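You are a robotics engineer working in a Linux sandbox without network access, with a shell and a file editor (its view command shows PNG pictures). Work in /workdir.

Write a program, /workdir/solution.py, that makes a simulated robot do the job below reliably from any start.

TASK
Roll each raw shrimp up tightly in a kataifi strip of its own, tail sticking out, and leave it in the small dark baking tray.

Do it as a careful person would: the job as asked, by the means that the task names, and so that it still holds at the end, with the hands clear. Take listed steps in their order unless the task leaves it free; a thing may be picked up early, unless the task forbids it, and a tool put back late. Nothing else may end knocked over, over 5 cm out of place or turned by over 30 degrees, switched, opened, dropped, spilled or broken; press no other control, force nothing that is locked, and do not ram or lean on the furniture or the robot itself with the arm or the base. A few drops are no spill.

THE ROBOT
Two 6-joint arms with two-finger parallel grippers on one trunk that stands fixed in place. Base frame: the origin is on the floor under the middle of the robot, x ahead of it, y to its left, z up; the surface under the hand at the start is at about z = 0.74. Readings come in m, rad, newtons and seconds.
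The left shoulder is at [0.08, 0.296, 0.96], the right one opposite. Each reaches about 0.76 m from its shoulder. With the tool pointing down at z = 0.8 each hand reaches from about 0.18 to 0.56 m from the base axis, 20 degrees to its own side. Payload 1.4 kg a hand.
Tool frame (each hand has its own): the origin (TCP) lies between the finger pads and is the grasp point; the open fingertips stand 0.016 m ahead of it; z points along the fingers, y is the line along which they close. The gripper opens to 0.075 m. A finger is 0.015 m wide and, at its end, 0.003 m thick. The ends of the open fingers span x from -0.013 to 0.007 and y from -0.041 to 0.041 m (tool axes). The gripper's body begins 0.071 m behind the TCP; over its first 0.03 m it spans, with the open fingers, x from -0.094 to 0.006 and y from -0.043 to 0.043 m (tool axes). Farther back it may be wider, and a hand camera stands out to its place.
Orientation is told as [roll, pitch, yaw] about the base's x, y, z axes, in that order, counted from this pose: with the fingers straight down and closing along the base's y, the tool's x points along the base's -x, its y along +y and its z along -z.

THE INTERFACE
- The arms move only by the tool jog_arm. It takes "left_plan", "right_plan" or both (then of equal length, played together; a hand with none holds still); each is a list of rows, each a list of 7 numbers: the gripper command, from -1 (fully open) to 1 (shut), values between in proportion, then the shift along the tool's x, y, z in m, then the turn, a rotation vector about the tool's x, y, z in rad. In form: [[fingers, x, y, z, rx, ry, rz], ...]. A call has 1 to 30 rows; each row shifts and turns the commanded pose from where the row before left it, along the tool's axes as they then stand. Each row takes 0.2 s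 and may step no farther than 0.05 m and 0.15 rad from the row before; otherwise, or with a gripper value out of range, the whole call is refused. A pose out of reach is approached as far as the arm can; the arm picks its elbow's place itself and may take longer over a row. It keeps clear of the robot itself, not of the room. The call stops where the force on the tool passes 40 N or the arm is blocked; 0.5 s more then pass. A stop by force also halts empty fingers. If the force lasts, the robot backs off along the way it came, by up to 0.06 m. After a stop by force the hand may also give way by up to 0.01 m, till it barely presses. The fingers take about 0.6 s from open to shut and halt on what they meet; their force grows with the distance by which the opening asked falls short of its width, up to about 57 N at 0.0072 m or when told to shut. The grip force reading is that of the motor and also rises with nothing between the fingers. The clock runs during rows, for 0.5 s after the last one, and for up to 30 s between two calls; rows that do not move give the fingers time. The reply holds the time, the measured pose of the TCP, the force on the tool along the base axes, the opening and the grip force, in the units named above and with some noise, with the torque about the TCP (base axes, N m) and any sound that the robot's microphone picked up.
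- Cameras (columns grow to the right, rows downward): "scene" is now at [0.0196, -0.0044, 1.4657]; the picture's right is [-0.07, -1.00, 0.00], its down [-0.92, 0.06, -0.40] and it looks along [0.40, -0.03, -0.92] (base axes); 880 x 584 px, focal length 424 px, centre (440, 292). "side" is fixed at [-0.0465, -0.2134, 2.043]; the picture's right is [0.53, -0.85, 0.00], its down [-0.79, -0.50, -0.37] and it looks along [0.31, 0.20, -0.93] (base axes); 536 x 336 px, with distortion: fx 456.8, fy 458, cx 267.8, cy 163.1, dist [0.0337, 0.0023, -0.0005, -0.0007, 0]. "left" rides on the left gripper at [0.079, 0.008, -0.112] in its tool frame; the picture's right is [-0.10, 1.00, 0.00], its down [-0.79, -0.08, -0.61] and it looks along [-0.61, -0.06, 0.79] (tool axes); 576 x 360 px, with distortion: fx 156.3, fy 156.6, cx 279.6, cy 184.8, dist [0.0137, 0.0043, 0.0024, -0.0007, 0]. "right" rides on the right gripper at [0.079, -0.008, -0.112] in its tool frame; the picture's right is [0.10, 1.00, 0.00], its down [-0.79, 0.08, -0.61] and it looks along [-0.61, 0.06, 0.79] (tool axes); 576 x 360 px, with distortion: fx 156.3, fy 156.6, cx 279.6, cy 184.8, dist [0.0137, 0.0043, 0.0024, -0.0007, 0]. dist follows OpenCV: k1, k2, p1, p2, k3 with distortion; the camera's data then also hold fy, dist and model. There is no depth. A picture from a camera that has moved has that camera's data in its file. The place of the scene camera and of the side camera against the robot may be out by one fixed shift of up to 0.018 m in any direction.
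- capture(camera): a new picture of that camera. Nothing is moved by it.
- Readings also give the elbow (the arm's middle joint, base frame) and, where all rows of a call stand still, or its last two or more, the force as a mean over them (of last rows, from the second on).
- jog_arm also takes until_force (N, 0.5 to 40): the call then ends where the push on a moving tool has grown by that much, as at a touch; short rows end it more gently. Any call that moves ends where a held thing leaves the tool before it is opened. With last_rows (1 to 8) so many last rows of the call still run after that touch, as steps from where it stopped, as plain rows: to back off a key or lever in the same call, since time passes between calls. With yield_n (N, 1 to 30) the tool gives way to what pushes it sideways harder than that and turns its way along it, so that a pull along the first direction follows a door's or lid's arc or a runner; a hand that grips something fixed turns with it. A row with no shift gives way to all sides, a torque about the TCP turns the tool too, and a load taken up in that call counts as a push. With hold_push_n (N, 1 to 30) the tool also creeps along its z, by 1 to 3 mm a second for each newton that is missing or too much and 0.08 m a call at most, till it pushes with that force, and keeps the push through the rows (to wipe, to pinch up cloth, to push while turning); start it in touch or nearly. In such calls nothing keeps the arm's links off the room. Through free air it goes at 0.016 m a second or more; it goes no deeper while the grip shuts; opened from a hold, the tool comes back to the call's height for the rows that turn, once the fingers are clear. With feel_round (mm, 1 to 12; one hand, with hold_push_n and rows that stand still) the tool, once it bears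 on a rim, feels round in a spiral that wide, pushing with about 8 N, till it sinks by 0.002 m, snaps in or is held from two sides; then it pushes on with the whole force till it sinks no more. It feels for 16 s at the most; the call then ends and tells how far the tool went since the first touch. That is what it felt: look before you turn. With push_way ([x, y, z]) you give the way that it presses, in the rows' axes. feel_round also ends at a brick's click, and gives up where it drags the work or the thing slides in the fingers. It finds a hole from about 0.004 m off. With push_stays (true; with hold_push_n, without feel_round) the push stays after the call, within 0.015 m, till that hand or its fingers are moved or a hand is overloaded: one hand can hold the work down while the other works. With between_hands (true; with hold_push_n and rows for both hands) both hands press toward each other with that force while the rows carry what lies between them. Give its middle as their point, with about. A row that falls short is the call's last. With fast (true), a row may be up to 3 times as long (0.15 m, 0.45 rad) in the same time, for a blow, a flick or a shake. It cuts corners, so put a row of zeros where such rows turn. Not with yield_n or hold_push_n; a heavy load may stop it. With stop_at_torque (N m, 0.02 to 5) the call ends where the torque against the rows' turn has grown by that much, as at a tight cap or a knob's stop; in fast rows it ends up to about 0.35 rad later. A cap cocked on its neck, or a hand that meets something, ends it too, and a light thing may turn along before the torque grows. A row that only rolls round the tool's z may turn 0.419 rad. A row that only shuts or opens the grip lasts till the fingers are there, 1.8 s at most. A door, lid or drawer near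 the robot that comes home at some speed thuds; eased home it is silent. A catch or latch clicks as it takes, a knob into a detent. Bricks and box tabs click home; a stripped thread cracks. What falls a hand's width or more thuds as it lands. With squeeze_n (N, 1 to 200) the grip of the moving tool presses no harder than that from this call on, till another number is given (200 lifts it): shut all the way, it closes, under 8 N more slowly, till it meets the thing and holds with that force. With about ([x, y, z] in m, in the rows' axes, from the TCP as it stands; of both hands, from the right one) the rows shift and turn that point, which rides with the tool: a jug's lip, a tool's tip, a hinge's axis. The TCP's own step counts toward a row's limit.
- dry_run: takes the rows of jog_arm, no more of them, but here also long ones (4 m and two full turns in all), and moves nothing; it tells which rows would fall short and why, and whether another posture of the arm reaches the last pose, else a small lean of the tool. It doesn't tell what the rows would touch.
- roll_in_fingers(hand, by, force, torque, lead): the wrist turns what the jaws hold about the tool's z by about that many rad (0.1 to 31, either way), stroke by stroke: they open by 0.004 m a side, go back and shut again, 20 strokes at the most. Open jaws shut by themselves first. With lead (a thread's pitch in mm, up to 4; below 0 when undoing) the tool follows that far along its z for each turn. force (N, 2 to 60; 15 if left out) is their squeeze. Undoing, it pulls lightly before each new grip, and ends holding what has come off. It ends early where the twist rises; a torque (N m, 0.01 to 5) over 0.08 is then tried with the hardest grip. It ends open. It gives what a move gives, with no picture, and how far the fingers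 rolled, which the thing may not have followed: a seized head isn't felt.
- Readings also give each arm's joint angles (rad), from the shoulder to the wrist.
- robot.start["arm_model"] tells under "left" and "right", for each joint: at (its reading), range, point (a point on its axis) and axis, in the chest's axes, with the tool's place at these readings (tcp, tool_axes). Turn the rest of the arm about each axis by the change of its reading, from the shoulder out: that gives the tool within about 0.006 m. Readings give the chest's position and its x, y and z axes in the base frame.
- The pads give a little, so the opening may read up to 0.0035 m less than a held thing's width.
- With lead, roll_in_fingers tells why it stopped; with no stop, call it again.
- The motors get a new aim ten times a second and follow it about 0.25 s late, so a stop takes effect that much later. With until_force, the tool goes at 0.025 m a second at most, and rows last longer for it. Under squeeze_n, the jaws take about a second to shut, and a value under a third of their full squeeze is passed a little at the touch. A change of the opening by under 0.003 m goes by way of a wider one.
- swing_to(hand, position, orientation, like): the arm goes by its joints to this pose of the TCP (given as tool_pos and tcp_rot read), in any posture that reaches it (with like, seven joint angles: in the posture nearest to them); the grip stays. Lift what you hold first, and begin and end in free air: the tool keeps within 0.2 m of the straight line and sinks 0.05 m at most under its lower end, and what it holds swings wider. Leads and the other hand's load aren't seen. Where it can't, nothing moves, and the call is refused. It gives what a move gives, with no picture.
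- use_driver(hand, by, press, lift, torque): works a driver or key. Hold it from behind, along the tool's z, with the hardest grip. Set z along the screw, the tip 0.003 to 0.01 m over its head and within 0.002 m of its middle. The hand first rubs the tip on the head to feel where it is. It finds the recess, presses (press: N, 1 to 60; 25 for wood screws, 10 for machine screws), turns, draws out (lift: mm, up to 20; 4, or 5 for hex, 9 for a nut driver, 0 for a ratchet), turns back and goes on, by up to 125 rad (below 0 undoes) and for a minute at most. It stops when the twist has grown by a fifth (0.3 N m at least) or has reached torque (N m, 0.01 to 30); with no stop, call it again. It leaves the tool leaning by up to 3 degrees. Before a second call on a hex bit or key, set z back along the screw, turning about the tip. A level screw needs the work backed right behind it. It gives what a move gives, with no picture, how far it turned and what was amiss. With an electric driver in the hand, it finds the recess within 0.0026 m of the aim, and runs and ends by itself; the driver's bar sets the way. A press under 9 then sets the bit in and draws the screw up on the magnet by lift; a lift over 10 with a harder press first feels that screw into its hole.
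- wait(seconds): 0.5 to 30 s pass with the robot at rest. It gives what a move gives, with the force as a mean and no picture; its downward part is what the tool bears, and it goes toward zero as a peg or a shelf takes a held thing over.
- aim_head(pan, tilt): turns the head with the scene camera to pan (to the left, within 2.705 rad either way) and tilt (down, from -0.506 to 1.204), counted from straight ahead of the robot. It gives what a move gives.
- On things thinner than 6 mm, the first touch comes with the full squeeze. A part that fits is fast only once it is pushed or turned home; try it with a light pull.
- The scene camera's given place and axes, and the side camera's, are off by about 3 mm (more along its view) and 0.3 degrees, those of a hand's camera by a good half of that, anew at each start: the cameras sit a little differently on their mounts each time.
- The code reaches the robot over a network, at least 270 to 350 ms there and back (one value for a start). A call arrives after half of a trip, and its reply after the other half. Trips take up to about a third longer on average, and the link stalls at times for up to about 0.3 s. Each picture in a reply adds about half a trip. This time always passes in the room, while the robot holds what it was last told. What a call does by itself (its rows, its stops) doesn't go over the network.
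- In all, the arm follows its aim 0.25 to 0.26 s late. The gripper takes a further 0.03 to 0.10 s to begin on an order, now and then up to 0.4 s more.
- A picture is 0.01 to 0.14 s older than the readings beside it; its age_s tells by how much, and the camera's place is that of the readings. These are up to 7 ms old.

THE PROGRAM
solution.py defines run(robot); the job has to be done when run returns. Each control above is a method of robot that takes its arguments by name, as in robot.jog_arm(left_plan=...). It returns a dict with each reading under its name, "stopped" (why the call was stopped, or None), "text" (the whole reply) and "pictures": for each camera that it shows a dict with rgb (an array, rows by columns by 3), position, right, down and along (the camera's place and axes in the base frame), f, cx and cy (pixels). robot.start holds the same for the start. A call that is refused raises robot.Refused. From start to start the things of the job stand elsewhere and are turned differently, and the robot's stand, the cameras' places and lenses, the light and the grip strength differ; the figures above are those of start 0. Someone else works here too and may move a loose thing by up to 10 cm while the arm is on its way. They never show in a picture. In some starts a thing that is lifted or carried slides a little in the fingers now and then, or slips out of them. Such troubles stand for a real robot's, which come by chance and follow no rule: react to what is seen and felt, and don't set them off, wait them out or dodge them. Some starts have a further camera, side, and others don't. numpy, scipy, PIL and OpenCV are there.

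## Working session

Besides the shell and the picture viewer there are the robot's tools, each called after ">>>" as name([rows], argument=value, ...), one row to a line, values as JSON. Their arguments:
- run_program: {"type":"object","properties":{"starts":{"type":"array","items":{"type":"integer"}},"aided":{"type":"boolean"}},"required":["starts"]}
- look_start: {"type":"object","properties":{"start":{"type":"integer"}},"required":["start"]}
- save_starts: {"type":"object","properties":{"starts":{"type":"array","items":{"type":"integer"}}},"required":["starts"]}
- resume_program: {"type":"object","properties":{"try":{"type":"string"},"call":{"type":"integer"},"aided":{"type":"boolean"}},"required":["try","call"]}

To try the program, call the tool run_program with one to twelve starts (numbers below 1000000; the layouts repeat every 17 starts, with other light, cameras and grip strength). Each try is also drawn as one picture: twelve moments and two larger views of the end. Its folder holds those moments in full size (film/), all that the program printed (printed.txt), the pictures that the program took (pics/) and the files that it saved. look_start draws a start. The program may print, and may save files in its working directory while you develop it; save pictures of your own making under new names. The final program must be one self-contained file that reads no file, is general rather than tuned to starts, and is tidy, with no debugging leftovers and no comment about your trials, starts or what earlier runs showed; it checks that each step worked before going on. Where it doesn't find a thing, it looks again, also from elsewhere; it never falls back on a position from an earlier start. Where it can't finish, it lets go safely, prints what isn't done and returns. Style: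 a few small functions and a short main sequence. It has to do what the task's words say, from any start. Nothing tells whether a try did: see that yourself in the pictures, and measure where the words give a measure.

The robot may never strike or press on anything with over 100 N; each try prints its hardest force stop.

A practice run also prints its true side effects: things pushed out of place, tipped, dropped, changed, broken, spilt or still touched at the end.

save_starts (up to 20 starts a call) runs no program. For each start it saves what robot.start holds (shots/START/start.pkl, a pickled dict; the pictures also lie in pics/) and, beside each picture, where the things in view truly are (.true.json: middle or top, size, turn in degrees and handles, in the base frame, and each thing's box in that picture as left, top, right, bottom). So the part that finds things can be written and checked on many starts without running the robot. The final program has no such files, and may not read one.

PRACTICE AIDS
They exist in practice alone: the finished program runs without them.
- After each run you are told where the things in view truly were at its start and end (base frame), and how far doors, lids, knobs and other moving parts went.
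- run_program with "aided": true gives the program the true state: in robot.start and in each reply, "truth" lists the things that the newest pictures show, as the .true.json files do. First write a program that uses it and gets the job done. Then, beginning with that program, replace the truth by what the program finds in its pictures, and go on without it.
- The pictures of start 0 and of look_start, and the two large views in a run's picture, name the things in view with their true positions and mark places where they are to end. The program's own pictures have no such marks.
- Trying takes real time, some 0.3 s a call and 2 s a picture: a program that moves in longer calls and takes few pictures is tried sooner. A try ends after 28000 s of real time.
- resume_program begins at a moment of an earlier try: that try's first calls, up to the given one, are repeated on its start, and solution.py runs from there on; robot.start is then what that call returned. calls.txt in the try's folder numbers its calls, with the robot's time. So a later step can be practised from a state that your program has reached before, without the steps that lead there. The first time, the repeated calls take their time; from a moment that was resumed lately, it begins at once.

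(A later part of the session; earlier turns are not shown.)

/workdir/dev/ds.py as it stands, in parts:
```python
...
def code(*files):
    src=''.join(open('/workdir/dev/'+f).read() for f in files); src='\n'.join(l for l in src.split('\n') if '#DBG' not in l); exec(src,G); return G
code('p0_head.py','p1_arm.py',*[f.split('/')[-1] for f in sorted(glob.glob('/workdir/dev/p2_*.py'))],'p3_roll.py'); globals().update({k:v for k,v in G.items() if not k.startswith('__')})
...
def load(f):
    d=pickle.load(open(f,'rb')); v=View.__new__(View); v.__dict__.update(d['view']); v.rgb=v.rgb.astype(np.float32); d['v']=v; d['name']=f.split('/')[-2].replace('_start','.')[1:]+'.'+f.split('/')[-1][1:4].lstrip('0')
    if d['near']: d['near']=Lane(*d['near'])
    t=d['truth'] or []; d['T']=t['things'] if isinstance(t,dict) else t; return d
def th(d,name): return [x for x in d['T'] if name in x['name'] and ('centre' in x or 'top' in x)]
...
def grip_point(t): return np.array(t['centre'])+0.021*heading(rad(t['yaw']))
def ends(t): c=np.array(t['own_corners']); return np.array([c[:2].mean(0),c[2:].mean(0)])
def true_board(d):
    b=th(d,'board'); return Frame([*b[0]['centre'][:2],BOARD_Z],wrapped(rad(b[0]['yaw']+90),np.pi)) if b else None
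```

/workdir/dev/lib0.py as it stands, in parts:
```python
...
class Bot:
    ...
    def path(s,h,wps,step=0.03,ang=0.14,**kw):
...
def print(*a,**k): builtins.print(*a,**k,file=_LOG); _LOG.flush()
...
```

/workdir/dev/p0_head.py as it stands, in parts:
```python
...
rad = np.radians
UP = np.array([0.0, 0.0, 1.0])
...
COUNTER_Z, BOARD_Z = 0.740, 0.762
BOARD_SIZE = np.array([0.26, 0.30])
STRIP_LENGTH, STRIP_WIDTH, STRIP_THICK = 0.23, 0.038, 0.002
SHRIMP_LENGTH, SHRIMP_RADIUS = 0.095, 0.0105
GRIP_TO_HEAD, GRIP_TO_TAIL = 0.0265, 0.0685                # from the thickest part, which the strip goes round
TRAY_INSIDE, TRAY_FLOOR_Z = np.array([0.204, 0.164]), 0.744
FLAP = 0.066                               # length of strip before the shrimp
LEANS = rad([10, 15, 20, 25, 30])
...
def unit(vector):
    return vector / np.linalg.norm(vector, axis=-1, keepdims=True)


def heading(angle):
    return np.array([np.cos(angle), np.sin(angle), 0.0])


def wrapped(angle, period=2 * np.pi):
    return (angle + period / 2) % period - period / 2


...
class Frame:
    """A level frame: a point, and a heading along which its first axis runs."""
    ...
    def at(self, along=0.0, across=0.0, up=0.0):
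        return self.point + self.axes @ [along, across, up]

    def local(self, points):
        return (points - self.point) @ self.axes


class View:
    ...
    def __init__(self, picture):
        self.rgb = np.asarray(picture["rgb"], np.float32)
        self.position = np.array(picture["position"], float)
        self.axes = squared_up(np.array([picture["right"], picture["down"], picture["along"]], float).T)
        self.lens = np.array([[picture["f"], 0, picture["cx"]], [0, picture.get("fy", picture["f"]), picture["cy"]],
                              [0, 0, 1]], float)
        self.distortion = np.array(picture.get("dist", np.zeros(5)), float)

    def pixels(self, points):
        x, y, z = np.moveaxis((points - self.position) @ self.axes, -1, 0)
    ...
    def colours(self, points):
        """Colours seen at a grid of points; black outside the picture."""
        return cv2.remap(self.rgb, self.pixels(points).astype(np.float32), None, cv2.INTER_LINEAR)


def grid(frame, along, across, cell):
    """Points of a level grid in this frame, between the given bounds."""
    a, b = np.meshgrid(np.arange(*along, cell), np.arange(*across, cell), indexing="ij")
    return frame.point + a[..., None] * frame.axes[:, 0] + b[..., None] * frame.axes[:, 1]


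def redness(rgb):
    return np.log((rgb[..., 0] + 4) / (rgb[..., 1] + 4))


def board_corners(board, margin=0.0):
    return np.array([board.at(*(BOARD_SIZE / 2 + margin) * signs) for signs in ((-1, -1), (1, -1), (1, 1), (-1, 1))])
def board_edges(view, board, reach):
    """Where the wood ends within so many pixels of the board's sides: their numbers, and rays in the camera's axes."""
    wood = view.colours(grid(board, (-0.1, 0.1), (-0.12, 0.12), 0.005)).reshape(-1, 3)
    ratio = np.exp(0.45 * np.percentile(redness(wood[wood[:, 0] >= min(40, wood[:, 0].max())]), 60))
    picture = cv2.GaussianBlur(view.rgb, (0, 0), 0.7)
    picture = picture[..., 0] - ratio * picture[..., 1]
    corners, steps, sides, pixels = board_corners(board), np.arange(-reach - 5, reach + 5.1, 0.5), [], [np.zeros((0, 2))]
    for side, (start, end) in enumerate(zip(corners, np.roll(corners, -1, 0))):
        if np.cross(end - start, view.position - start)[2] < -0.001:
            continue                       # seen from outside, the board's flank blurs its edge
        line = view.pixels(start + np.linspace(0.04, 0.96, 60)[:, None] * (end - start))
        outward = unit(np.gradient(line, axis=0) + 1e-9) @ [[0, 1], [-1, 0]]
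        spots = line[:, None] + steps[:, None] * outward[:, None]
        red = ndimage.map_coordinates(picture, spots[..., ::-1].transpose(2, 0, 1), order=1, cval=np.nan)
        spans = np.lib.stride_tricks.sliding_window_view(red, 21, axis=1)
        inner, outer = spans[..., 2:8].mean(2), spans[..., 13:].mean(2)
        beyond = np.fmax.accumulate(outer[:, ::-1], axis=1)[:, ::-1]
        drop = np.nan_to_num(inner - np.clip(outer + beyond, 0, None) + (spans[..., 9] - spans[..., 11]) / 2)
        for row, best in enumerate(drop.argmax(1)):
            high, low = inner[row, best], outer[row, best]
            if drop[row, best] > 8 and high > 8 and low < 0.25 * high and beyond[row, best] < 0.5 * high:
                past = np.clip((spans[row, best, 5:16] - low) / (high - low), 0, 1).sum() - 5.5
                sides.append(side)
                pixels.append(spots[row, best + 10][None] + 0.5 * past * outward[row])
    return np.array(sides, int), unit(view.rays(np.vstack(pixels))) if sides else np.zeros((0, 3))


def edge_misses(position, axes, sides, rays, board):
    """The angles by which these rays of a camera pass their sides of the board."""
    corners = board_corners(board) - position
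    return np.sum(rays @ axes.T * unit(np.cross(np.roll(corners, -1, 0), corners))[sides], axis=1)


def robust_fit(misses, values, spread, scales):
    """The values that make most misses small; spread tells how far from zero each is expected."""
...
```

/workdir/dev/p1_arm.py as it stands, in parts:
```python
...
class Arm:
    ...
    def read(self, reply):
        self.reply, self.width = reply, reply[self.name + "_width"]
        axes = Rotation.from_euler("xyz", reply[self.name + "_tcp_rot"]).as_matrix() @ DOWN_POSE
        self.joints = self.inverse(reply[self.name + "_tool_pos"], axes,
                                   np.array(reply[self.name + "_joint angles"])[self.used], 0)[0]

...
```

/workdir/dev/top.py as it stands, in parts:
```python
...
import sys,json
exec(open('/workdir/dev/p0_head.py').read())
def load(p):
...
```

View /workdir/v/a.png

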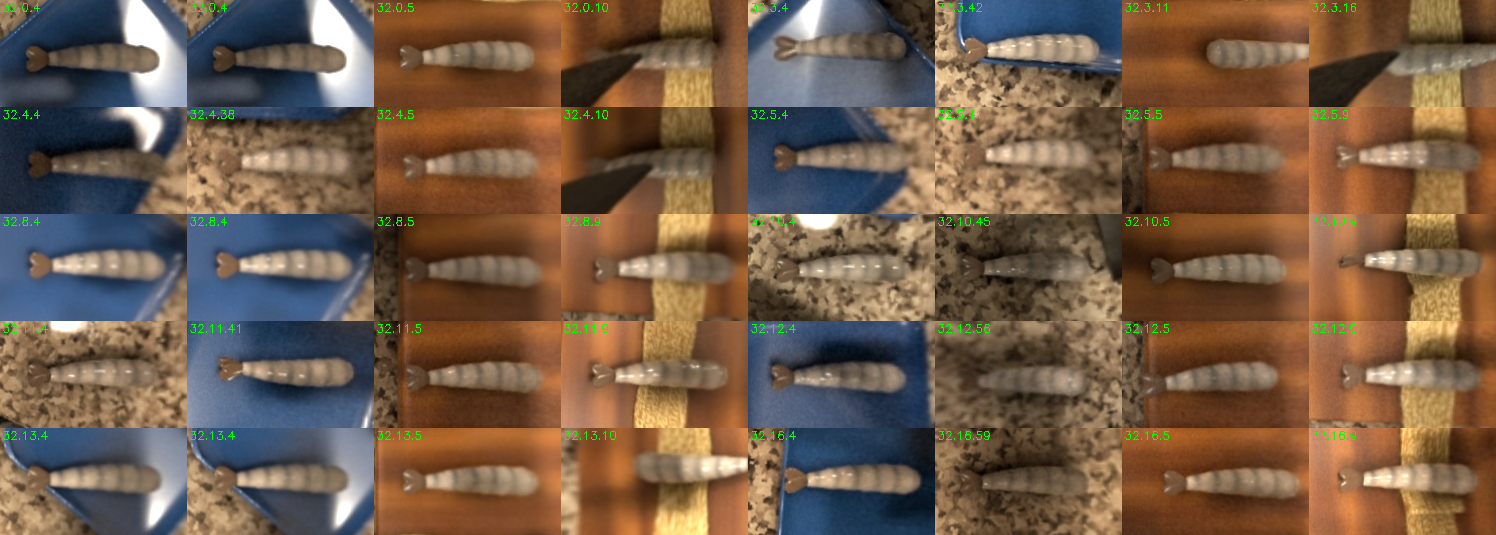

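```bash
cd /workdir/dev; cat > p2_see.py <<'E'
# ---------------------------------------------------------------- seeing

def woodiness(tint):
    return np.clip(tint[..., 0] / 0.15, 0, 1)


def yellowness(tint):
    return np.clip((tint[..., 1] - tint[..., 0] - 0.04) / 0.14, 0, 1) * (tint[..., 0] > -0.12)


def darkness(tint):
    return np.clip(-(tint[..., 0] + tint[..., 1]) / 0.25, 0, 1) * (tint[..., 0] > -0.3)


def greyness(tint):
    return np.exp(-np.sum(((tint[..., :2] - SHRIMP_TINT) / [0.045, 0.055]) ** 2, -1) / 2) * np.clip(tint[..., 2] / 0.4 + 3, 0, 1)


def box_outline(size, along, across):
    return np.maximum(np.abs(along) - size[0] / 2, np.abs(across) - size[1] / 2)


def shrimp_outline(along, across):
    radius = np.interp(along, [-0.053, -0.03, -0.005, 0.017], [0.0055, 0.008, 0.0102, 0.0097])
    return np.maximum(np.hypot(np.maximum(along - 0.017, 0), across) - radius, -0.053 - along)


def matches(values, points, outline, half, band, angles):
    """Places where the values are high inside an outline and low in a band round it: (score, frame), best first."""
    cell = np.linalg.norm(points[1, 0] - points[0, 0])
    steps = np.arange(-int(half / cell), int(half / cell) + 1) * cell
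    offsets = steps[:, None, None] * unit(points[1, 0] - points[0, 0]) + steps[None, :, None] * unit(points[0, 1] - points[0, 0])
    scores = []
    for angle in angles:
        distance = outline(offsets @ heading(angle), offsets @ heading(angle + np.pi / 2))
        inside = np.clip(0.5 - distance / cell, 0, 1)
        outside = np.clip(0.5 - (distance - band) / cell, 0, 1) - inside
        scores.append(cv2.filter2D(np.float32(values), -1, np.float32(inside / inside.sum() - outside / outside.sum())))
    best, turns = np.max(scores, 0), np.argmax(scores, 0)
    peaks = np.argwhere(best == ndimage.maximum_filter(best, int(0.06 / cell)))
    return sorted(((best[i, j], Frame(points[i, j], angles[turns[i, j]])) for i, j in peaks), key=lambda match: -match[0])


def granite_tint(view, board):
    """The colour of the counter beside the board, against which all tints of this camera are told."""
    points = grid(Frame(board.at(up=COUNTER_Z - BOARD_Z), board.yaw), (-0.16, 0.13), (-0.19, 0.19), 0.002)
    colours = view.colours(points)[box_outline(BOARD_SIZE, *board.local(points).transpose(2, 0, 1)[:2]) > 0.015]
    return np.median(tint_of(colours[colours.sum(1) > 30]), 0)


def find_board(view):
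    """The board's top. The camera's height is put right by the board's known size."""
    points = grid(Frame(UP * BOARD_Z, 0), (0.17, 0.75), (-0.45, 0.45), 0.004)
    view.white = np.median(tint_of(view.colours(points[20:110, 15:-15])), (0, 1))
    score, board = matches(woodiness(view.tints(points)), points, partial(box_outline, BOARD_SIZE), 0.22, 0.02,
                           rad(np.arange(-30, 31, 2)))[0]
    if score < 0.35:
        return None
    for reach in (8, 3):
        sides, rays = board_edges(view, board, reach)

        def misses(change):
            moved = Frame(board.point + change[:3], board.yaw + change[3])
            return 3 * edge_misses(view.position, view.axes, sides, rays, moved)

        change = robust_fit(misses, np.zeros(4), np.array([0.02, 0.02, 0.012, 0.1]), np.geomspace(0.05, 0.01, 4))
        board = Frame(board.point + change[:3] * [1, 1, 0], board.yaw + change[3])
        view.position[2] -= change[2]
    view.white = granite_tint(view, board)
    return board


def find_strips(view, board):
    """The near and far end of each strip that lies flat on the board."""
    points = grid(board, (-0.19, 0.17), (-0.17, 0.17), 0.0015)
    found = matches(yellowness(view.tints(points)), points, partial(box_outline, (STRIP_LENGTH, STRIP_WIDTH)), 0.135, 0.012,
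                    board.yaw + rad(np.arange(-12, 12.1, 0.5)))
    return [(strip.at(-STRIP_LENGTH / 2), strip.at(STRIP_LENGTH / 2)) for score, strip in found[:2] if score > 0.5]


def find_tray(view, board):
    points = grid(Frame(board.point * [1, 1, 0] + [0, 0, TRAY_RIM_Z], 0), (-0.26, 0.26), (-0.52, -0.1), 0.002)
    score, tray = matches(darkness(view.tints(points)), points, partial(box_outline, TRAY_SIZE), 0.15, 0.015,
                          rad(np.arange(-30, 31, 2)))[0]
    return Frame([*tray.point[:2], TRAY_FLOOR_Z], tray.yaw) if score > 0.45 else None


def find_shrimps(view, around, size, cell):
    """Bare shrimps near this point of a floor, clearest first: frames under their thickest part that point to the head."""
    points = grid(Frame(around + UP * SHRIMP_RADIUS, 0), (-size[0], size[0]), (-size[1], size[1]), cell)
    found = matches(greyness(view.tints(points)), points, shrimp_outline, 0.065, 0.007, rad(np.arange(0, 360, 2500 * cell)))
    return [(score, Frame(shrimp.at(up=-SHRIMP_RADIUS), shrimp.yaw)) for score, shrimp in found if score > 0.1]


E
python3 - <<'E'
s=open('/workdir/dev/p0_head.py').read()
s=s.replace('''TRAY_INSIDE, TRAY_FLOOR_Z = np.array([0.204, 0.164]), 0.744
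''','''SHRIMP_TINT = np.array([-0.07, -0.105])    # log red/green and log green/blue, against the counter's
TRAY_SIZE, TRAY_FLOOR_Z, TRAY_RIM_Z = np.array([0.21, 0.17]), 0.744, 0.754
''')
s=s.replace('''        self.distortion = np.array(picture.get("dist", np.zeros(5)), float)
''','''        self.distortion = np.array(picture.get("dist", np.zeros(5)), float)
        self.white = np.zeros(3)
''')
s=s.replace('''def grid(frame''','''    def tints(self, points):
        return tint_of(self.colours(points)) - self.white


def tint_of(rgb):
    """Red against green, green against blue, and brightness, as logarithms."""
    return np.log(rgb + 4) @ np.float32([[1, 0, 0], [-1, 1, 1], [0, -1, 0]])


def grid(frame''').replace('''cv2.INTER_LINEAR)


    def tints''','''cv2.INTER_LINEAR)

    def tints''')
s=s.replace('''def redness(rgb):
    return np.log((rgb[..., 0] + 4) / (rgb[..., 1] + 4))


''','').replace("redness(wood[wood[:, 0] >= min(40, wood[:, 0].max())])","tint_of(wood[wood[:, 0] >= min(40, wood[:, 0].max())])[:, 0]")
open('/workdir/dev/p0_head.py','w').write(s)
E
cat > t_scene.py <<'E'
import sys,time; sys.path.insert(0,'/workdir/dev')
from ds import *
for f in sys.argv[1:]:
    d=load(f); v=d['v']; z0=v.position[2]; t0=time.time(); b=find_board(v)
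    if b is None: print(d['name'],'no board'); continue
    st=find_strips(v,b); tray=find_tray(v,b); sh=find_shrimps(v,np.array([0.47,b.point[1]+0.17,0.743]),(0.32,0.34),0.0025); dt=time.time()-t0
    tb=true_board(d); ts=[ends(s) for s in th(d,'strip')]
    off=b.point-tb.point if tb else np.mean([s[1] for s in st],0)-np.mean([s[1] for s in ts],0); off[2]=0
    out='%s off %s dz%.0f yaw%.1f w%s'%(d['name'],off[:2]*1000,(v.position[2]-z0)*1000,np.degrees(b.yaw-tb.yaw) if tb else 99,(v.white*100).round().astype(int))
    for s in st:
        t=min(ts,key=lambda t:np.linalg.norm(t[0]-s[0])); out+=' st%s'%((np.array(s)-t-off)[:,:2].ravel()*1000).round().astype(int)
    t=th(d,'tray')[0]; out+=' tray%s'%(((tray.point-t.get('top',t.get('centre'))-off)[:2]*1000).round().astype(int) if tray else None)
    for sc,s in sh[:4]:
        t=min(th(d,'raw'),key=lambda t:np.linalg.norm(grip_point(t)-s.point)); e=(s.point-off-grip_point(t))[:2]*1000
        out+=' | %.2f '%sc+('%s %d'%(e.round().astype(int),np.degrees(wrapped(s.yaw-rad(t['yaw'])))) if np.hypot(*e)<50 else 'X%.2f,%.2f'%tuple(s.point[:2]))
    print(out.replace('  ',' ').replace('[ ','['),'%.1fs'%dt)
E
python3 t_scene.py /workdir/runs/032_start*/d002_scene.pkl /workdir/runs/032_start1/d001_scene.pkl
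```

```text
32.0.2 off [-0.4 10.3] dz-5 yaw0.0 w[18 26 440] st[-1 0 -1 -1] st[-2 2 -2 -1] tray[-1 -2] | 0.69 [1 3] 0 | 0.62 [2 -1] 3 | 0.40 X0.73,0.16 | 0.39 X0.20,0.01 0.7s
32.10.2 off [-6. -3.2] dz-3 yaw0.4 w[19 20 456] st[-2 2 -3 -1] st[-1 -3 -1 -2] tray[1 -3] | 0.70 [-1 0] 2 | 0.64 [-2 1] 3 | 0.37 X0.52,0.15 | 0.36 X0.79,0.10 0.7s
32.11.2 off [-5. -4.9] dz-3 yaw0.2 w[20 28 461] st[1 2 1 -4] st[0 -4 0 -1] tray[0 -3] | 0.69 [2 -1] 0 | 0.64 [4 4] 0 | 0.40 X0.63,0.15 | 0.38 X0.75,0.14 0.6s
32.12.2 off [-6.5 -10.2] dz-6 yaw0.5 w[10 21 482] st[4 0 4 0] st[0 5 -1 -3] tray[-1 -1] | 0.69 [-1 -1] 1 | 0.66 [1 3] -1 | 0.43 X0.15,0.49 | 0.41 X0.19,0.60 0.7s
32.13.2 off [-1.  4.6] dz3 yaw0.1 w[22 30 473] st[4 -1 4 0] st[0 3 -1 -2] tray[0 -1] | 0.71 [3 3] 0 | 0.64 [1 3] 0 | 0.42 X0.67,0.32 | 0.39 X0.56,0.31 0.7s
32.16.2 off [9.6 -6.6] dz4 yaw0.3 w[19 27 439] st[4 -1 5 -1] st[5 3 4 -2] tray[-4 -2] | 0.66 [0 1] 0 | 0.48 [0 0] 2 | 0.40 X0.72,0.15 | 0.37 X0.52,0.11 0.7s
32.2.2 off [-5.5 -2.4] dz-10 yaw99.0 w[18 25 471] st[1 7 1 -2] st[-1 1 -1 2] tray[-2 1] | 0.65 [2 4] 1 | 0.62 [2 5] 1 | 0.47 X0.30,-0.08 | 0.46 X0.31,0.00 0.7s
32.3.2 off [9.3 0.8] dz-1 yaw-0.3 w[17 24 448] st[0 0 0 -3] st[1 4 -1 -4] tray[-2 -4] | 0.60 [1 3] -1 | 0.54 [4 1] -2 | 0.40 X0.71,0.25 | 0.37 X0.78,0.20 0.7s
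32.4.2 off [15.9 0.1] dz-12 yaw0.1 w[19 29 460] st[-3 0 -2 -2] st[-2 2 -2 -2] tray[-2 -2] | 0.71 [1 3] -2 | 0.70 [2 4] 0 | 0.39 X0.71,0.24 | 0.38 X0.60,0.24 0.7s
32.5.2 off [-2.5 -10. ] dz1 yaw0.7 w[19 28 463] st[0 3 -1 -2] st[0 0 0 -2] tray[1 -3] | 0.61 [-1 1] 2 | 0.56 [4 0] 0 | 0.41 X0.64,-0.19 | 0.38 X0.74,-0.21 0.7s
32.8.2 off [7.5 9. ] dz-9 yaw-0.2 w[21 28 461] st[2 2 1 -3] st[4 -2 5 -1] tray[-3 -2] | 0.65 [3 3] 0 | 0.64 [0 1] 0 | 0.40 X0.70,0.17 | 0.39 X0.57,0.13 0.7s
32.1.1 off [-6.6 -7.7] dz-4 yaw99.0 w[23 30 462] st[0 1 0 0] st[0 7 0 0] tray[-2 -1] | 0.70 [-1 5] 3 | 0.68 [4 7] 0 | 0.40 X0.68,0.19 | 0.39 X0.45,0.44 0.7s
```

```bash
cd /workdir; ls; ls dev; wc -l dev/*.py; cat dev/b.sh; cat dev/p0_head.py
```

```text
dev
pics
runs
shots
solution.py
start0
v
an1.py
an2.py
an3.py
an4.py
an5.py
b.sh
cal1.py
cal2.py
cal3.py
cal4.py
cal5.py
cam.py
common.py
dbg.py
ds.py
fake.py
fit.py
flip.py
inc.py
lay.py
lg.sh
lib0.py
mont.py
old
old2
p0_head.py
p1_arm.py
p2_see.py
p3_roll.py
reach.py
reach2.py
reach3.py
see.sh
stub.py
t_scene.py
tab.py
top.py
v1.py
variant.txt
   12 dev/an1.py
   24 dev/an2.py
   15 dev/an3.py
   11 dev/an4.py
   10 dev/an5.py
   23 dev/cal1.py
   30 dev/cal2.py
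   39 dev/cal3.py
   27 dev/cal4.py
   20 dev/cal5.py
    7 dev/cam.py
   53 dev/common.py
   53 dev/dbg.py
   24 dev/ds.py
   37 dev/fake.py
   89 dev/fit.py
    1 dev/flip.py
    2 dev/inc.py
   15 dev/lay.py
   91 dev/lib0.py
   17 dev/mont.py
  181 dev/p0_head.py
  202 dev/p1_arm.py
   94 dev/p2_see.py
  363 dev/p3_roll.py
   22 dev/reach.py
   19 dev/reach2.py
   12 dev/reach3.py
   34 dev/stub.py
   16 dev/t_scene.py
    9 dev/tab.py
   12 dev/top.py
    1 dev/v1.py
 1565 total
cd /workdir/dev; cat p0_head.py p1_arm.py $(ls p2_*.py 2>/dev/null) p3_roll.py dbg.py $(echo $1 | tr , ' ') > ../solution.py; shift; [ -n "$1" ] && python3 fake.py "$@"
"""Roll each shrimp up in its own kataifi strip and leave the rolls in the baking tray."""
from functools import partial

import cv2
import numpy as np
from scipy import ndimage
from scipy.spatial.transform import Rotation

rad = np.radians
UP = np.array([0.0, 0.0, 1.0])
DOWN_POSE = np.diag([-1.0, 1.0, -1.0])
TIP = np.array([-0.003, 0.0, 0.016])       # middle of the fingertips in the tool frame
OPEN = 0.075
WRIST_LAG = np.array([0, 0, 0, 0.45, 0.45, 0.45])          # in rows, behind the big joints
STICTION = rad([0.08, 0.2, 0.15, 0.5, 0.5, 0.5])
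LEAST_ELBOW = rad(28)
ERROR_SPREAD = np.repeat([0.01, 0.06, 0.012, 0.001, 0.003], 3)   # big joints, wrist, base, camera place, camera turn

COUNTER_Z, BOARD_Z = 0.740, 0.762
BOARD_SIZE = np.array([0.26, 0.30])
STRIP_LENGTH, STRIP_WIDTH, STRIP_THICK = 0.23, 0.038, 0.002
SHRIMP_LENGTH, SHRIMP_RADIUS = 0.095, 0.0105
GRIP_TO_HEAD, GRIP_TO_TAIL = 0.0265, 0.0685                # from the thickest part, which the strip goes round
SHRIMP_TINT = np.array([-0.07, -0.105])    # log red/green and log green/blue, against the counter's
TRAY_SIZE, TRAY_FLOOR_Z, TRAY_RIM_Z = np.array([0.21, 0.17]), 0.744, 0.754
FLAP = 0.066                               # length of strip before the shrimp
LEANS = rad([10, 15, 20, 25, 30])
GENTLE = 4                                 # squeeze on food, N


class Stuck(Exception):
    """A step that cannot be done."""


# ---------------------------------------------------------------- geometry

def turn(vector):
    return Rotation.from_rotvec(vector).as_matrix()


def turn_of(matrix):
    return Rotation.from_matrix(matrix).as_rotvec()


def unit(vector):
    return vector / np.linalg.norm(vector, axis=-1, keepdims=True)


def heading(angle):
    return np.array([np.cos(angle), np.sin(angle), 0.0])


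def wrapped(angle, period=2 * np.pi):
    return (angle + period / 2) % period - period / 2


def squared_up(matrix):
    u, _, vt = np.linalg.svd(matrix)
    return u @ vt


def pose(point, yaw, tilt=0.0, lean=0.0):
    """Fingertip place and attitude: tilt leans the hand along its closing line, lean toward its camera."""
    return np.array([*point, yaw, tilt, lean], float)


def raised(place, by):
    return place + np.r_[UP * by, 0, 0, 0]


def attitude(place):
    return Rotation.from_euler("ZXY", [place[3], -place[4], -place[5]]).as_matrix() @ DOWN_POSE


class Frame:
    """A level frame: a point, and a heading along which its first axis runs."""

    def __init__(self, point, yaw):
        self.point, self.yaw = np.array(point, float), float(yaw)
        self.axes = turn(UP * yaw)

    def at(self, along=0.0, across=0.0, up=0.0):
        return self.point + self.axes @ [along, across, up]

    def local(self, points):
        return (points - self.point) @ self.axes


class View:
    """A picture with the place and the lens of its camera."""

    def __init__(self, picture):
        self.rgb = np.asarray(picture["rgb"], np.float32)
        self.position = np.array(picture["position"], float)
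        self.axes = squared_up(np.array([picture["right"], picture["down"], picture["along"]], float).T)
        self.lens = np.array([[picture["f"], 0, picture["cx"]], [0, picture.get("fy", picture["f"]), picture["cy"]],
                              [0, 0, 1]], float)
        self.distortion = np.array(picture.get("dist", np.zeros(5)), float)
        self.white = np.zeros(3)

    def pixels(self, points):
        x, y, z = np.moveaxis((points - self.position) @ self.axes, -1, 0)
        x, y = (np.clip(v / np.maximum(z, 1e-4), -3, 3) for v in (x, y))
        k1, k2, p1, p2, k3 = self.distortion
        r2 = x * x + y * y
        gain = 1 + r2 * (k1 + r2 * (k2 + r2 * k3))
        x, y = x * gain + 2 * p1 * x * y + p2 * (r2 + 2 * x * x), y * gain + p1 * (r2 + 2 * y * y) + 2 * p2 * x * y
        return np.stack([x, y], -1) * self.lens.diagonal()[:2] + self.lens[:2, 2]

    def rays(self, pixels):
        """Directions through these pixels, in the camera's own axes."""
        flat = cv2.undistortPoints(np.float64(pixels).reshape(-1, 1, 2), self.lens, self.distortion)[:, 0]
        return np.c_[flat, np.ones(len(flat))]

    def colours(self, points):
        """Colours seen at a grid of points; black outside the picture."""
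        return cv2.remap(self.rgb, self.pixels(points).astype(np.float32), None, cv2.INTER_LINEAR)

    def tints(self, points):
        return tint_of(self.colours(points)) - self.white


def tint_of(rgb):
    """Red against green, green against blue, and brightness, as logarithms."""
    return np.log(rgb + 4) @ np.float32([[1, 0, 0], [-1, 1, 1], [0, -1, 0]])


def grid(frame, along, across, cell):
    """Points of a level grid in this frame, between the given bounds."""
    a, b = np.meshgrid(np.arange(*along, cell), np.arange(*across, cell), indexing="ij")
    return frame.point + a[..., None] * frame.axes[:, 0] + b[..., None] * frame.axes[:, 1]


def board_corners(board, margin=0.0):
    return np.array([board.at(*(BOARD_SIZE / 2 + margin) * signs) for signs in ((-1, -1), (1, -1), (1, 1), (-1, 1))])


def board_edges(view, board, reach):
    """Where the wood ends within so many pixels of the board's sides: their numbers, and rays in the camera's axes."""
    wood = view.colours(grid(board, (-0.1, 0.1), (-0.12, 0.12), 0.005)).reshape(-1, 3)
    ratio = np.exp(0.45 * np.percentile(tint_of(wood[wood[:, 0] >= min(40, wood[:, 0].max())])[:, 0], 60))
    picture = cv2.GaussianBlur(view.rgb, (0, 0), 0.7)
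    picture = picture[..., 0] - ratio * picture[..., 1]
    corners, steps, sides, pixels = board_corners(board), np.arange(-reach - 5, reach + 5.1, 0.5), [], [np.zeros((0, 2))]
    for side, (start, end) in enumerate(zip(corners, np.roll(corners, -1, 0))):
        if np.cross(end - start, view.position - start)[2] < -0.001:
            continue                       # seen from outside, the board's flank blurs its edge
        line = view.pixels(start + np.linspace(0.04, 0.96, 60)[:, None] * (end - start))
        outward = unit(np.gradient(line, axis=0) + 1e-9) @ [[0, 1], [-1, 0]]
        spots = line[:, None] + steps[:, None] * outward[:, None]
        red = ndimage.map_coordinates(picture, spots[..., ::-1].transpose(2, 0, 1), order=1, cval=np.nan)
        spans = np.lib.stride_tricks.sliding_window_view(red, 21, axis=1)
        inner, outer = spans[..., 2:8].mean(2), spans[..., 13:].mean(2)
        beyond = np.fmax.accumulate(outer[:, ::-1], axis=1)[:, ::-1]
        drop = np.nan_to_num(inner - np.clip(outer + beyond, 0, None) + (spans[..., 9] - spans[..., 11]) / 2)
        for row, best in enumerate(drop.argmax(1)):
            high, low = inner[row, best], outer[row, best]
            if drop[row, best] > 8 and high > 8 and low < 0.25 * high and beyond[row, best] < 0.5 * high:
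                past = np.clip((spans[row, best, 5:16] - low) / (high - low), 0, 1).sum() - 5.5
                sides.append(side)
                pixels.append(spots[row, best + 10][None] + 0.5 * past * outward[row])
    return np.array(sides, int), unit(view.rays(np.vstack(pixels))) if sides else np.zeros((0, 3))


def edge_misses(position, axes, sides, rays, board):
    """The angles by which these rays of a camera pass their sides of the board."""
    corners = board_corners(board) - position
    return np.sum(rays @ axes.T * unit(np.cross(np.roll(corners, -1, 0), corners))[sides], axis=1)


def robust_fit(misses, values, spread, scales):
    """The values that make most misses small; spread tells how far from zero each is expected."""
    for scale in scales:
        now = misses(values)
        slopes = np.array([misses(values + 1e-6 * e) - now for e in np.eye(len(values))]).T / 1e-6
        weights = 1 / (1 + (now / scale) ** 2) ** 2 / 0.025 ** 2
        values = values - np.linalg.solve(slopes.T @ (slopes * weights[:, None]) + np.diag(spread ** -2.0),
                                          slopes.T @ (weights * now) + values / spread ** 2)
    return values
```

```bash
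cd /workdir; cat dev/p1_arm.py; cat dev/p2_see.py
```

```text
# ---------------------------------------------------------------- the arms

class Arm:
    """One arm, steered by where its fingertips truly are."""

    def __init__(self, robot, name):
        self.robot, self.name = robot, name
        self.side = 1 if name == "left" else -1
        model, chest = robot.start["arm_model"][name], np.array(robot.start["chest position"])
        self.used = np.linalg.norm(model["axis"], axis=1) > 0.5
        self.zero, self.limits, self.axes = (np.array(model[k])[self.used] for k in ("at", "range", "axis"))
        self.pivots = np.array(model["point"])[self.used] + chest
        self.tool = np.array(model["tcp"]) + chest, squared_up(np.array(model["tool_axes"]).T)
        self.lever = self.forward(np.array([0, 0.4, 1.5, 1.24, 1.57, 0]))[2][:3, 3:]
        self.error = np.zeros(15)          # true minus read, in the order of ERROR_SPREAD
        self.sightings = []                # joint angles, with the board's outline as seen from there
        self.sag = np.zeros(6)             # commanded minus reached joint angles
        self.opening = OPEN
        self.read(robot.start)
        self.restart()
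        view, (point, axes) = View(robot.start["pictures"][name]), self.aim
        self.mount = axes.T @ (view.position - point), axes.T @ view.axes

    def read(self, reply):
        self.reply, self.width = reply, reply[self.name + "_width"]
        axes = Rotation.from_euler("xyz", reply[self.name + "_tcp_rot"]).as_matrix() @ DOWN_POSE
        self.joints = self.inverse(reply[self.name + "_tool_pos"], axes,
                                   np.array(reply[self.name + "_joint angles"])[self.used], 0)[0]

    def restart(self):
        """Go on from the measured pose, which a stop makes the commanded one."""
        self.aim = self.forward(self.joints)[:2]
        self.goal, self.going = self.joints, np.zeros(6)
        self.place = self.true_place(self.joints)

    def forward(self, joints):
        """TCP, tool axes and Jacobian at these joint angles."""
        axes, shift, hinges, pivots = np.eye(3), np.zeros(3), [], []
        for axis, pivot, step in zip(self.axes, self.pivots, turn(unit(self.axes) * (joints - self.zero)[:, None])):
            hinges.append(axes @ axis)
            pivots.append(axes @ pivot + shift)
            axes = axes @ step
            shift = pivots[-1] - axes @ pivot
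        point = axes @ self.tool[0] + shift
        return point, axes @ self.tool[1], np.c_[np.cross(hinges, point - pivots), hinges].T

    def inverse(self, point, axes, joints, margin):
        """Joint angles for a TCP pose, this far inside their limits, and by how much they miss it."""
        weight = np.repeat([1.0, 0.2], 3)
        for _ in range(30):
            here, turned, jacobian = self.forward(joints)
            miss = weight * np.r_[point - here, turn_of(axes @ turned.T)]
            if np.linalg.norm(miss) < 1e-5:
                break
            jacobian = jacobian * weight[:, None]
            step = np.linalg.solve(jacobian.T @ jacobian + 1e-5 * np.eye(6), jacobian.T @ miss)
            joints = joints + step * min(1.0, 0.3 / np.abs(step).max())
            if margin:
                joints = np.clip(joints, self.limits[:, 0] + margin, self.limits[:, 1] - margin)
                joints[2] = max(joints[2], LEAST_ELBOW)
        return joints, np.linalg.norm(miss)

    def solve(self, place, seed=None):
        """Joint readings that bring the fingertips to this pose, and by how much they miss it."""
        if seed is None:
            swing = -self.side * np.arctan2(*(place[:3] - self.pivots[0])[1::-1])
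            seed = np.array([swing, 0.6, 1.5, 0.9, 1.5, wrapped(self.side * place[3] + swing)])
        axes, offset = attitude(place), self.error[:6]
        joints, miss = self.inverse(place[:3] - axes @ TIP - self.base_shift(self.error), axes, seed + offset, 0.1)
        return joints - offset, miss

    def reaches(self, *places):
        return all(self.solve(place)[1] < 5e-4 for place in places)

    def least_lean(self, *places, leans=LEANS):
        """The least lean with which all these poses are reached, or None."""
        return next((lean for lean in leans if self.reaches(*(np.r_[place[:5], lean] for place in places))), None)

    def base_shift(self, error):
        """Wrist errors turn the hand but hardly shift the fingertips while they point down; this makes up for it."""
        return error[6:9] - self.lever @ error[3:6]

    def true_tool(self, joints, error):
        point, axes, _ = self.forward(joints + error[:6])
        return point + self.base_shift(error), axes

    def true_camera(self, joints, error):
        point, axes = self.true_tool(joints, error)
        return point + axes @ (self.mount[0] + error[9:12]), axes @ turn(error[12:]) @ self.mount[1]

    def true_place(self, joints):
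        point, axes = self.true_tool(joints, self.error)
        yaw, tilt, lean = Rotation.from_matrix(axes @ DOWN_POSE).as_euler("ZXY")
        expected = self.side * (joints[5] - joints[0])
        return pose(point + axes @ TIP, expected + wrapped(yaw - expected), -tilt, -lean)

    def rows(self, goals, widths, fast):
        """Rows that lead each joint by its lag and friction, so that the fingertips keep to the path."""
        goals = np.vstack([goals[:1], goals, goals[-1:], goals[-1:]])
        speeds = (goals[1:-1] - goals[:-2]) * 0.5 if fast else (goals[2:] - goals[:-2]) / 2
        goals = goals[1:-1] if fast else (goals[2:] + 4 * goals[1:-1] + goals[:-2]) / 6
        rows = []
        for goal, speed, width in zip(goals, speeds, widths + widths[-1:]):
            self.going = np.clip(self.going + speed / STICTION, -1, 1)
            point, axes, _ = self.forward(goal + WRIST_LAG * speed + STICTION * self.going + self.sag)
            shift, swing = self.aim[1].T @ (point - self.aim[0]), turn_of(self.aim[1].T @ axes)
            parts = int(max(np.linalg.norm(shift) / 0.049, np.linalg.norm(swing) / 0.148) / (3 if fast else 1)) + 1
            for part in range(parts):
                piece = turn(swing * part / parts).T @ shift / parts
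                rows.append([float(1 - 2 * width / OPEN), *map(float, piece), *map(float, swing / parts)])
            self.aim = point, axes
        return rows

    def play(self, rows, **options):
        self.read(self.robot.jog_arm(**{self.name + "_plan": rows}, **options))
        if self.reply["stopped"] or "short" in self.reply["text"]:
            note("STOP", self.name, (self.reply["stopped"] or "")[:90], [l[60:190] for l in self.reply["text"].split("\n") if "short" in l]) #DBG
            self.restart()
            return False
        return True

    def follow(self, goals, widths, free, fast=False):
        """Play these joint goals and openings, one for each row. True if nothing stopped the arm."""
        self.goal, self.opening, first = goals[-1], widths[-1], 0
        while first < len(goals) - 1:
            count, before = 28, (self.aim, self.going)
            while len(rows := self.rows(goals[first:first + count + 1], widths[first:first + count + 1], fast)) > 30:
                count, (self.aim, self.going) = count - 1, before
            if not self.play(rows, fast=fast):
                return False
            first += count
        if free:
            self.sag += 0.25 * np.clip(self.goal - self.joints, -0.02, 0.02)
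        return True

    def move(self, *places, opening=None, step=0.02, swing=0.07, free=False, fast=False):
        """Move along straight legs through these poses; an opening of 0 keeps the grip shut."""
        goals, widths = [self.goal], [self.opening]
        for place, width in zip(places, np.broadcast_to(self.opening if opening is None else opening, len(places))):
            leg, before = place - self.place, widths[-1]
            leg[3] = wrapped(leg[3])
            count = int(np.ceil(max(np.linalg.norm(leg[:3]) / step, np.linalg.norm(leg[3:]) / swing, 1e-9)))
            for share in np.arange(1, count + 1) / count:
                goals.append(self.solve(self.place + share * leg, goals[-1])[0])
                widths.append(before + share * (width - before) if before else width)
            self.place = place
        return self.follow(np.array(goals), widths, free, fast)

    def travel(self, place, opening=None, step=0.04):
        """Go to a pose through free air, by the joints."""
        goal = self.solve(place)[0]
        count = int(max(np.abs(goal - self.goal).max() / 0.11, np.linalg.norm((place - self.place)[:3]) / step)) + 2
        self.place = place
        return self.follow(np.linspace(self.goal, goal, count + 1),
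                           [self.opening if opening is None else opening] * (count + 1), True)

    def feel(self, place):
        """Lower the fingers in small steps onto the surface expected at this pose. Returns the surface's height."""
        place = raised(place, self.corner(place) + 0.009)
        self.move(place, free=True)
        idle = self.reply[self.name + "_wrist_force"][2]
        for depth in np.arange(0.002, 0.03, 0.002):
            if not self.move(raised(place, -depth)) or self.reply[self.name + "_wrist_force"][2] > idle + 7:
                break
        return self.true_place(self.joints)[2] - self.corner(place)

    def corner(self, place):
        """How far the lowest corner of a finger lies under the middle of the fingertips."""
        return self.opening / 2 * abs(np.sin(place[4])) + 0.0075 * abs(np.sin(place[5]))

    def grip(self, opening, force=200):
        """Set the opening; 0 shuts with this force. Returns the width reached."""
        self.opening = opening
        self.play([[1 - 2 * opening / OPEN] + [0.0] * 6] * 2, squeeze_n=force)
        return self.width

    def look(self):
        """A new view from the hand's camera, put at the place where that camera truly is."""
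        view = View(self.robot.capture(camera=self.name)["pictures"][self.name])
        axes = view.axes @ self.mount[1].T
        self.joints = self.inverse(view.position - axes @ self.mount[0], axes, self.joints, 0)[0]
        view.position, view.axes = self.true_camera(self.joints, self.error)
        return view

    def learn_from(self, view, board):
        """Refit the arm's errors to all its views of the board. Returns how many edge points of this view fit."""
        self.sightings.append((self.joints, view))
        for reach in (35, 15, 8, 4) if len(self.sightings) < 4 else (10, 4):
            edges = []
            for joints, seen in self.sightings:
                seen.position, seen.axes = self.true_camera(joints, self.error)
                edges.append((joints, board_edges(seen, board, reach)))

            def misses(error):
                return np.concatenate([edge_misses(*self.true_camera(j, error), *found, board) for j, found in edges])

            self.error = robust_fit(misses, self.error, ERROR_SPREAD, np.geomspace(reach / 150, reach / 600, 4))
        self.place = self.true_place(self.goal)
        view.position, view.axes = self.true_camera(self.joints, self.error)
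        return np.sum(np.abs(edge_misses(view.position, view.axes, *edges[-1][1], board)) < 0.012)


# ---------------------------------------------------------------- seeing

def woodiness(tint):
    return np.clip(tint[..., 0] / 0.15, 0, 1)


def yellowness(tint):
    return np.clip((tint[..., 1] - tint[..., 0] - 0.04) / 0.14, 0, 1) * (tint[..., 0] > -0.12)


def darkness(tint):
    return np.clip(-(tint[..., 0] + tint[..., 1]) / 0.25, 0, 1) * (tint[..., 0] > -0.3)


def greyness(tint):
    return np.exp(-np.sum(((tint[..., :2] - SHRIMP_TINT) / [0.045, 0.055]) ** 2, -1) / 2) * np.clip(tint[..., 2] / 0.4 + 3, 0, 1)


def box_outline(size, along, across):
    return np.maximum(np.abs(along) - size[0] / 2, np.abs(across) - size[1] / 2)


def shrimp_outline(along, across):
    radius = np.interp(along, [-0.053, -0.03, -0.005, 0.017], [0.0055, 0.008, 0.0102, 0.0097])
    return np.maximum(np.hypot(np.maximum(along - 0.017, 0), across) - radius, -0.053 - along)


def matches(values, points, outline, half, band, angles):
    """Places where the values are high inside an outline and low in a band round it: (score, frame), best first."""
    cell = np.linalg.norm(points[1, 0] - points[0, 0])
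    steps = np.arange(-int(half / cell), int(half / cell) + 1) * cell
    offsets = steps[:, None, None] * unit(points[1, 0] - points[0, 0]) + steps[None, :, None] * unit(points[0, 1] - points[0, 0])
    scores = []
    for angle in angles:
        distance = outline(offsets @ heading(angle), offsets @ heading(angle + np.pi / 2))
        inside = np.clip(0.5 - distance / cell, 0, 1)
        outside = np.clip(0.5 - (distance - band) / cell, 0, 1) - inside
        scores.append(cv2.filter2D(np.float32(values), -1, np.float32(inside / inside.sum() - outside / outside.sum())))
    best, turns = np.max(scores, 0), np.argmax(scores, 0)
    peaks = np.argwhere(best == ndimage.maximum_filter(best, int(0.06 / cell)))
    return sorted(((best[i, j], Frame(points[i, j], angles[turns[i, j]])) for i, j in peaks), key=lambda match: -match[0])


def granite_tint(view, board):
    """The colour of the counter beside the board, against which all tints of this camera are told."""
    points = grid(Frame(board.at(up=COUNTER_Z - BOARD_Z), board.yaw), (-0.16, 0.13), (-0.19, 0.19), 0.002)
    colours = view.colours(points)[box_outline(BOARD_SIZE, *board.local(points).transpose(2, 0, 1)[:2]) > 0.015]
    return np.median(tint_of(colours[colours.sum(1) > 30]), 0)


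def find_board(view):
    """The board's top. The camera's height is put right by the board's known size."""
    points = grid(Frame(UP * BOARD_Z, 0), (0.17, 0.75), (-0.45, 0.45), 0.004)
    view.white = np.median(tint_of(view.colours(points[20:110, 15:-15])), (0, 1))
    score, board = matches(woodiness(view.tints(points)), points, partial(box_outline, BOARD_SIZE), 0.22, 0.02,
                           rad(np.arange(-30, 31, 2)))[0]
    if score < 0.35:
        return None
    for reach in (8, 3):
        sides, rays = board_edges(view, board, reach)

        def misses(change):
            moved = Frame(board.point + change[:3], board.yaw + change[3])
            return 3 * edge_misses(view.position, view.axes, sides, rays, moved)

        change = robust_fit(misses, np.zeros(4), np.array([0.02, 0.02, 0.012, 0.1]), np.geomspace(0.05, 0.01, 4))
        board = Frame(board.point + change[:3] * [1, 1, 0], board.yaw + change[3])
        view.position[2] -= change[2]
    view.white = granite_tint(view, board)
    return board


def find_strips(view, board):
    """The near and far end of each strip that lies flat on the board."""
    points = grid(board, (-0.19, 0.17), (-0.17, 0.17), 0.0015)
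    found = matches(yellowness(view.tints(points)), points, partial(box_outline, (STRIP_LENGTH, STRIP_WIDTH)), 0.135, 0.012,
                    board.yaw + rad(np.arange(-12, 12.1, 0.5)))
    return [(strip.at(-STRIP_LENGTH / 2), strip.at(STRIP_LENGTH / 2)) for score, strip in found[:2] if score > 0.5]


def find_tray(view, board):
    points = grid(Frame(board.point * [1, 1, 0] + [0, 0, TRAY_RIM_Z], 0), (-0.26, 0.26), (-0.52, -0.1), 0.002)
    score, tray = matches(darkness(view.tints(points)), points, partial(box_outline, TRAY_SIZE), 0.15, 0.015,
                          rad(np.arange(-30, 31, 2)))[0]
    return Frame([*tray.point[:2], TRAY_FLOOR_Z], tray.yaw) if score > 0.45 else None


def find_shrimps(view, around, size, cell):
    """Bare shrimps near this point of a floor, clearest first: frames under their thickest part that point to the head."""
    points = grid(Frame(around + UP * SHRIMP_RADIUS, 0), (-size[0], size[0]), (-size[1], size[1]), cell)
    found = matches(greyness(view.tints(points)), points, shrimp_outline, 0.065, 0.007, rad(np.arange(0, 360, 2500 * cell)))
    return [(score, Frame(shrimp.at(up=-SHRIMP_RADIUS), shrimp.yaw)) for score, shrimp in found if score > 0.1]
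```

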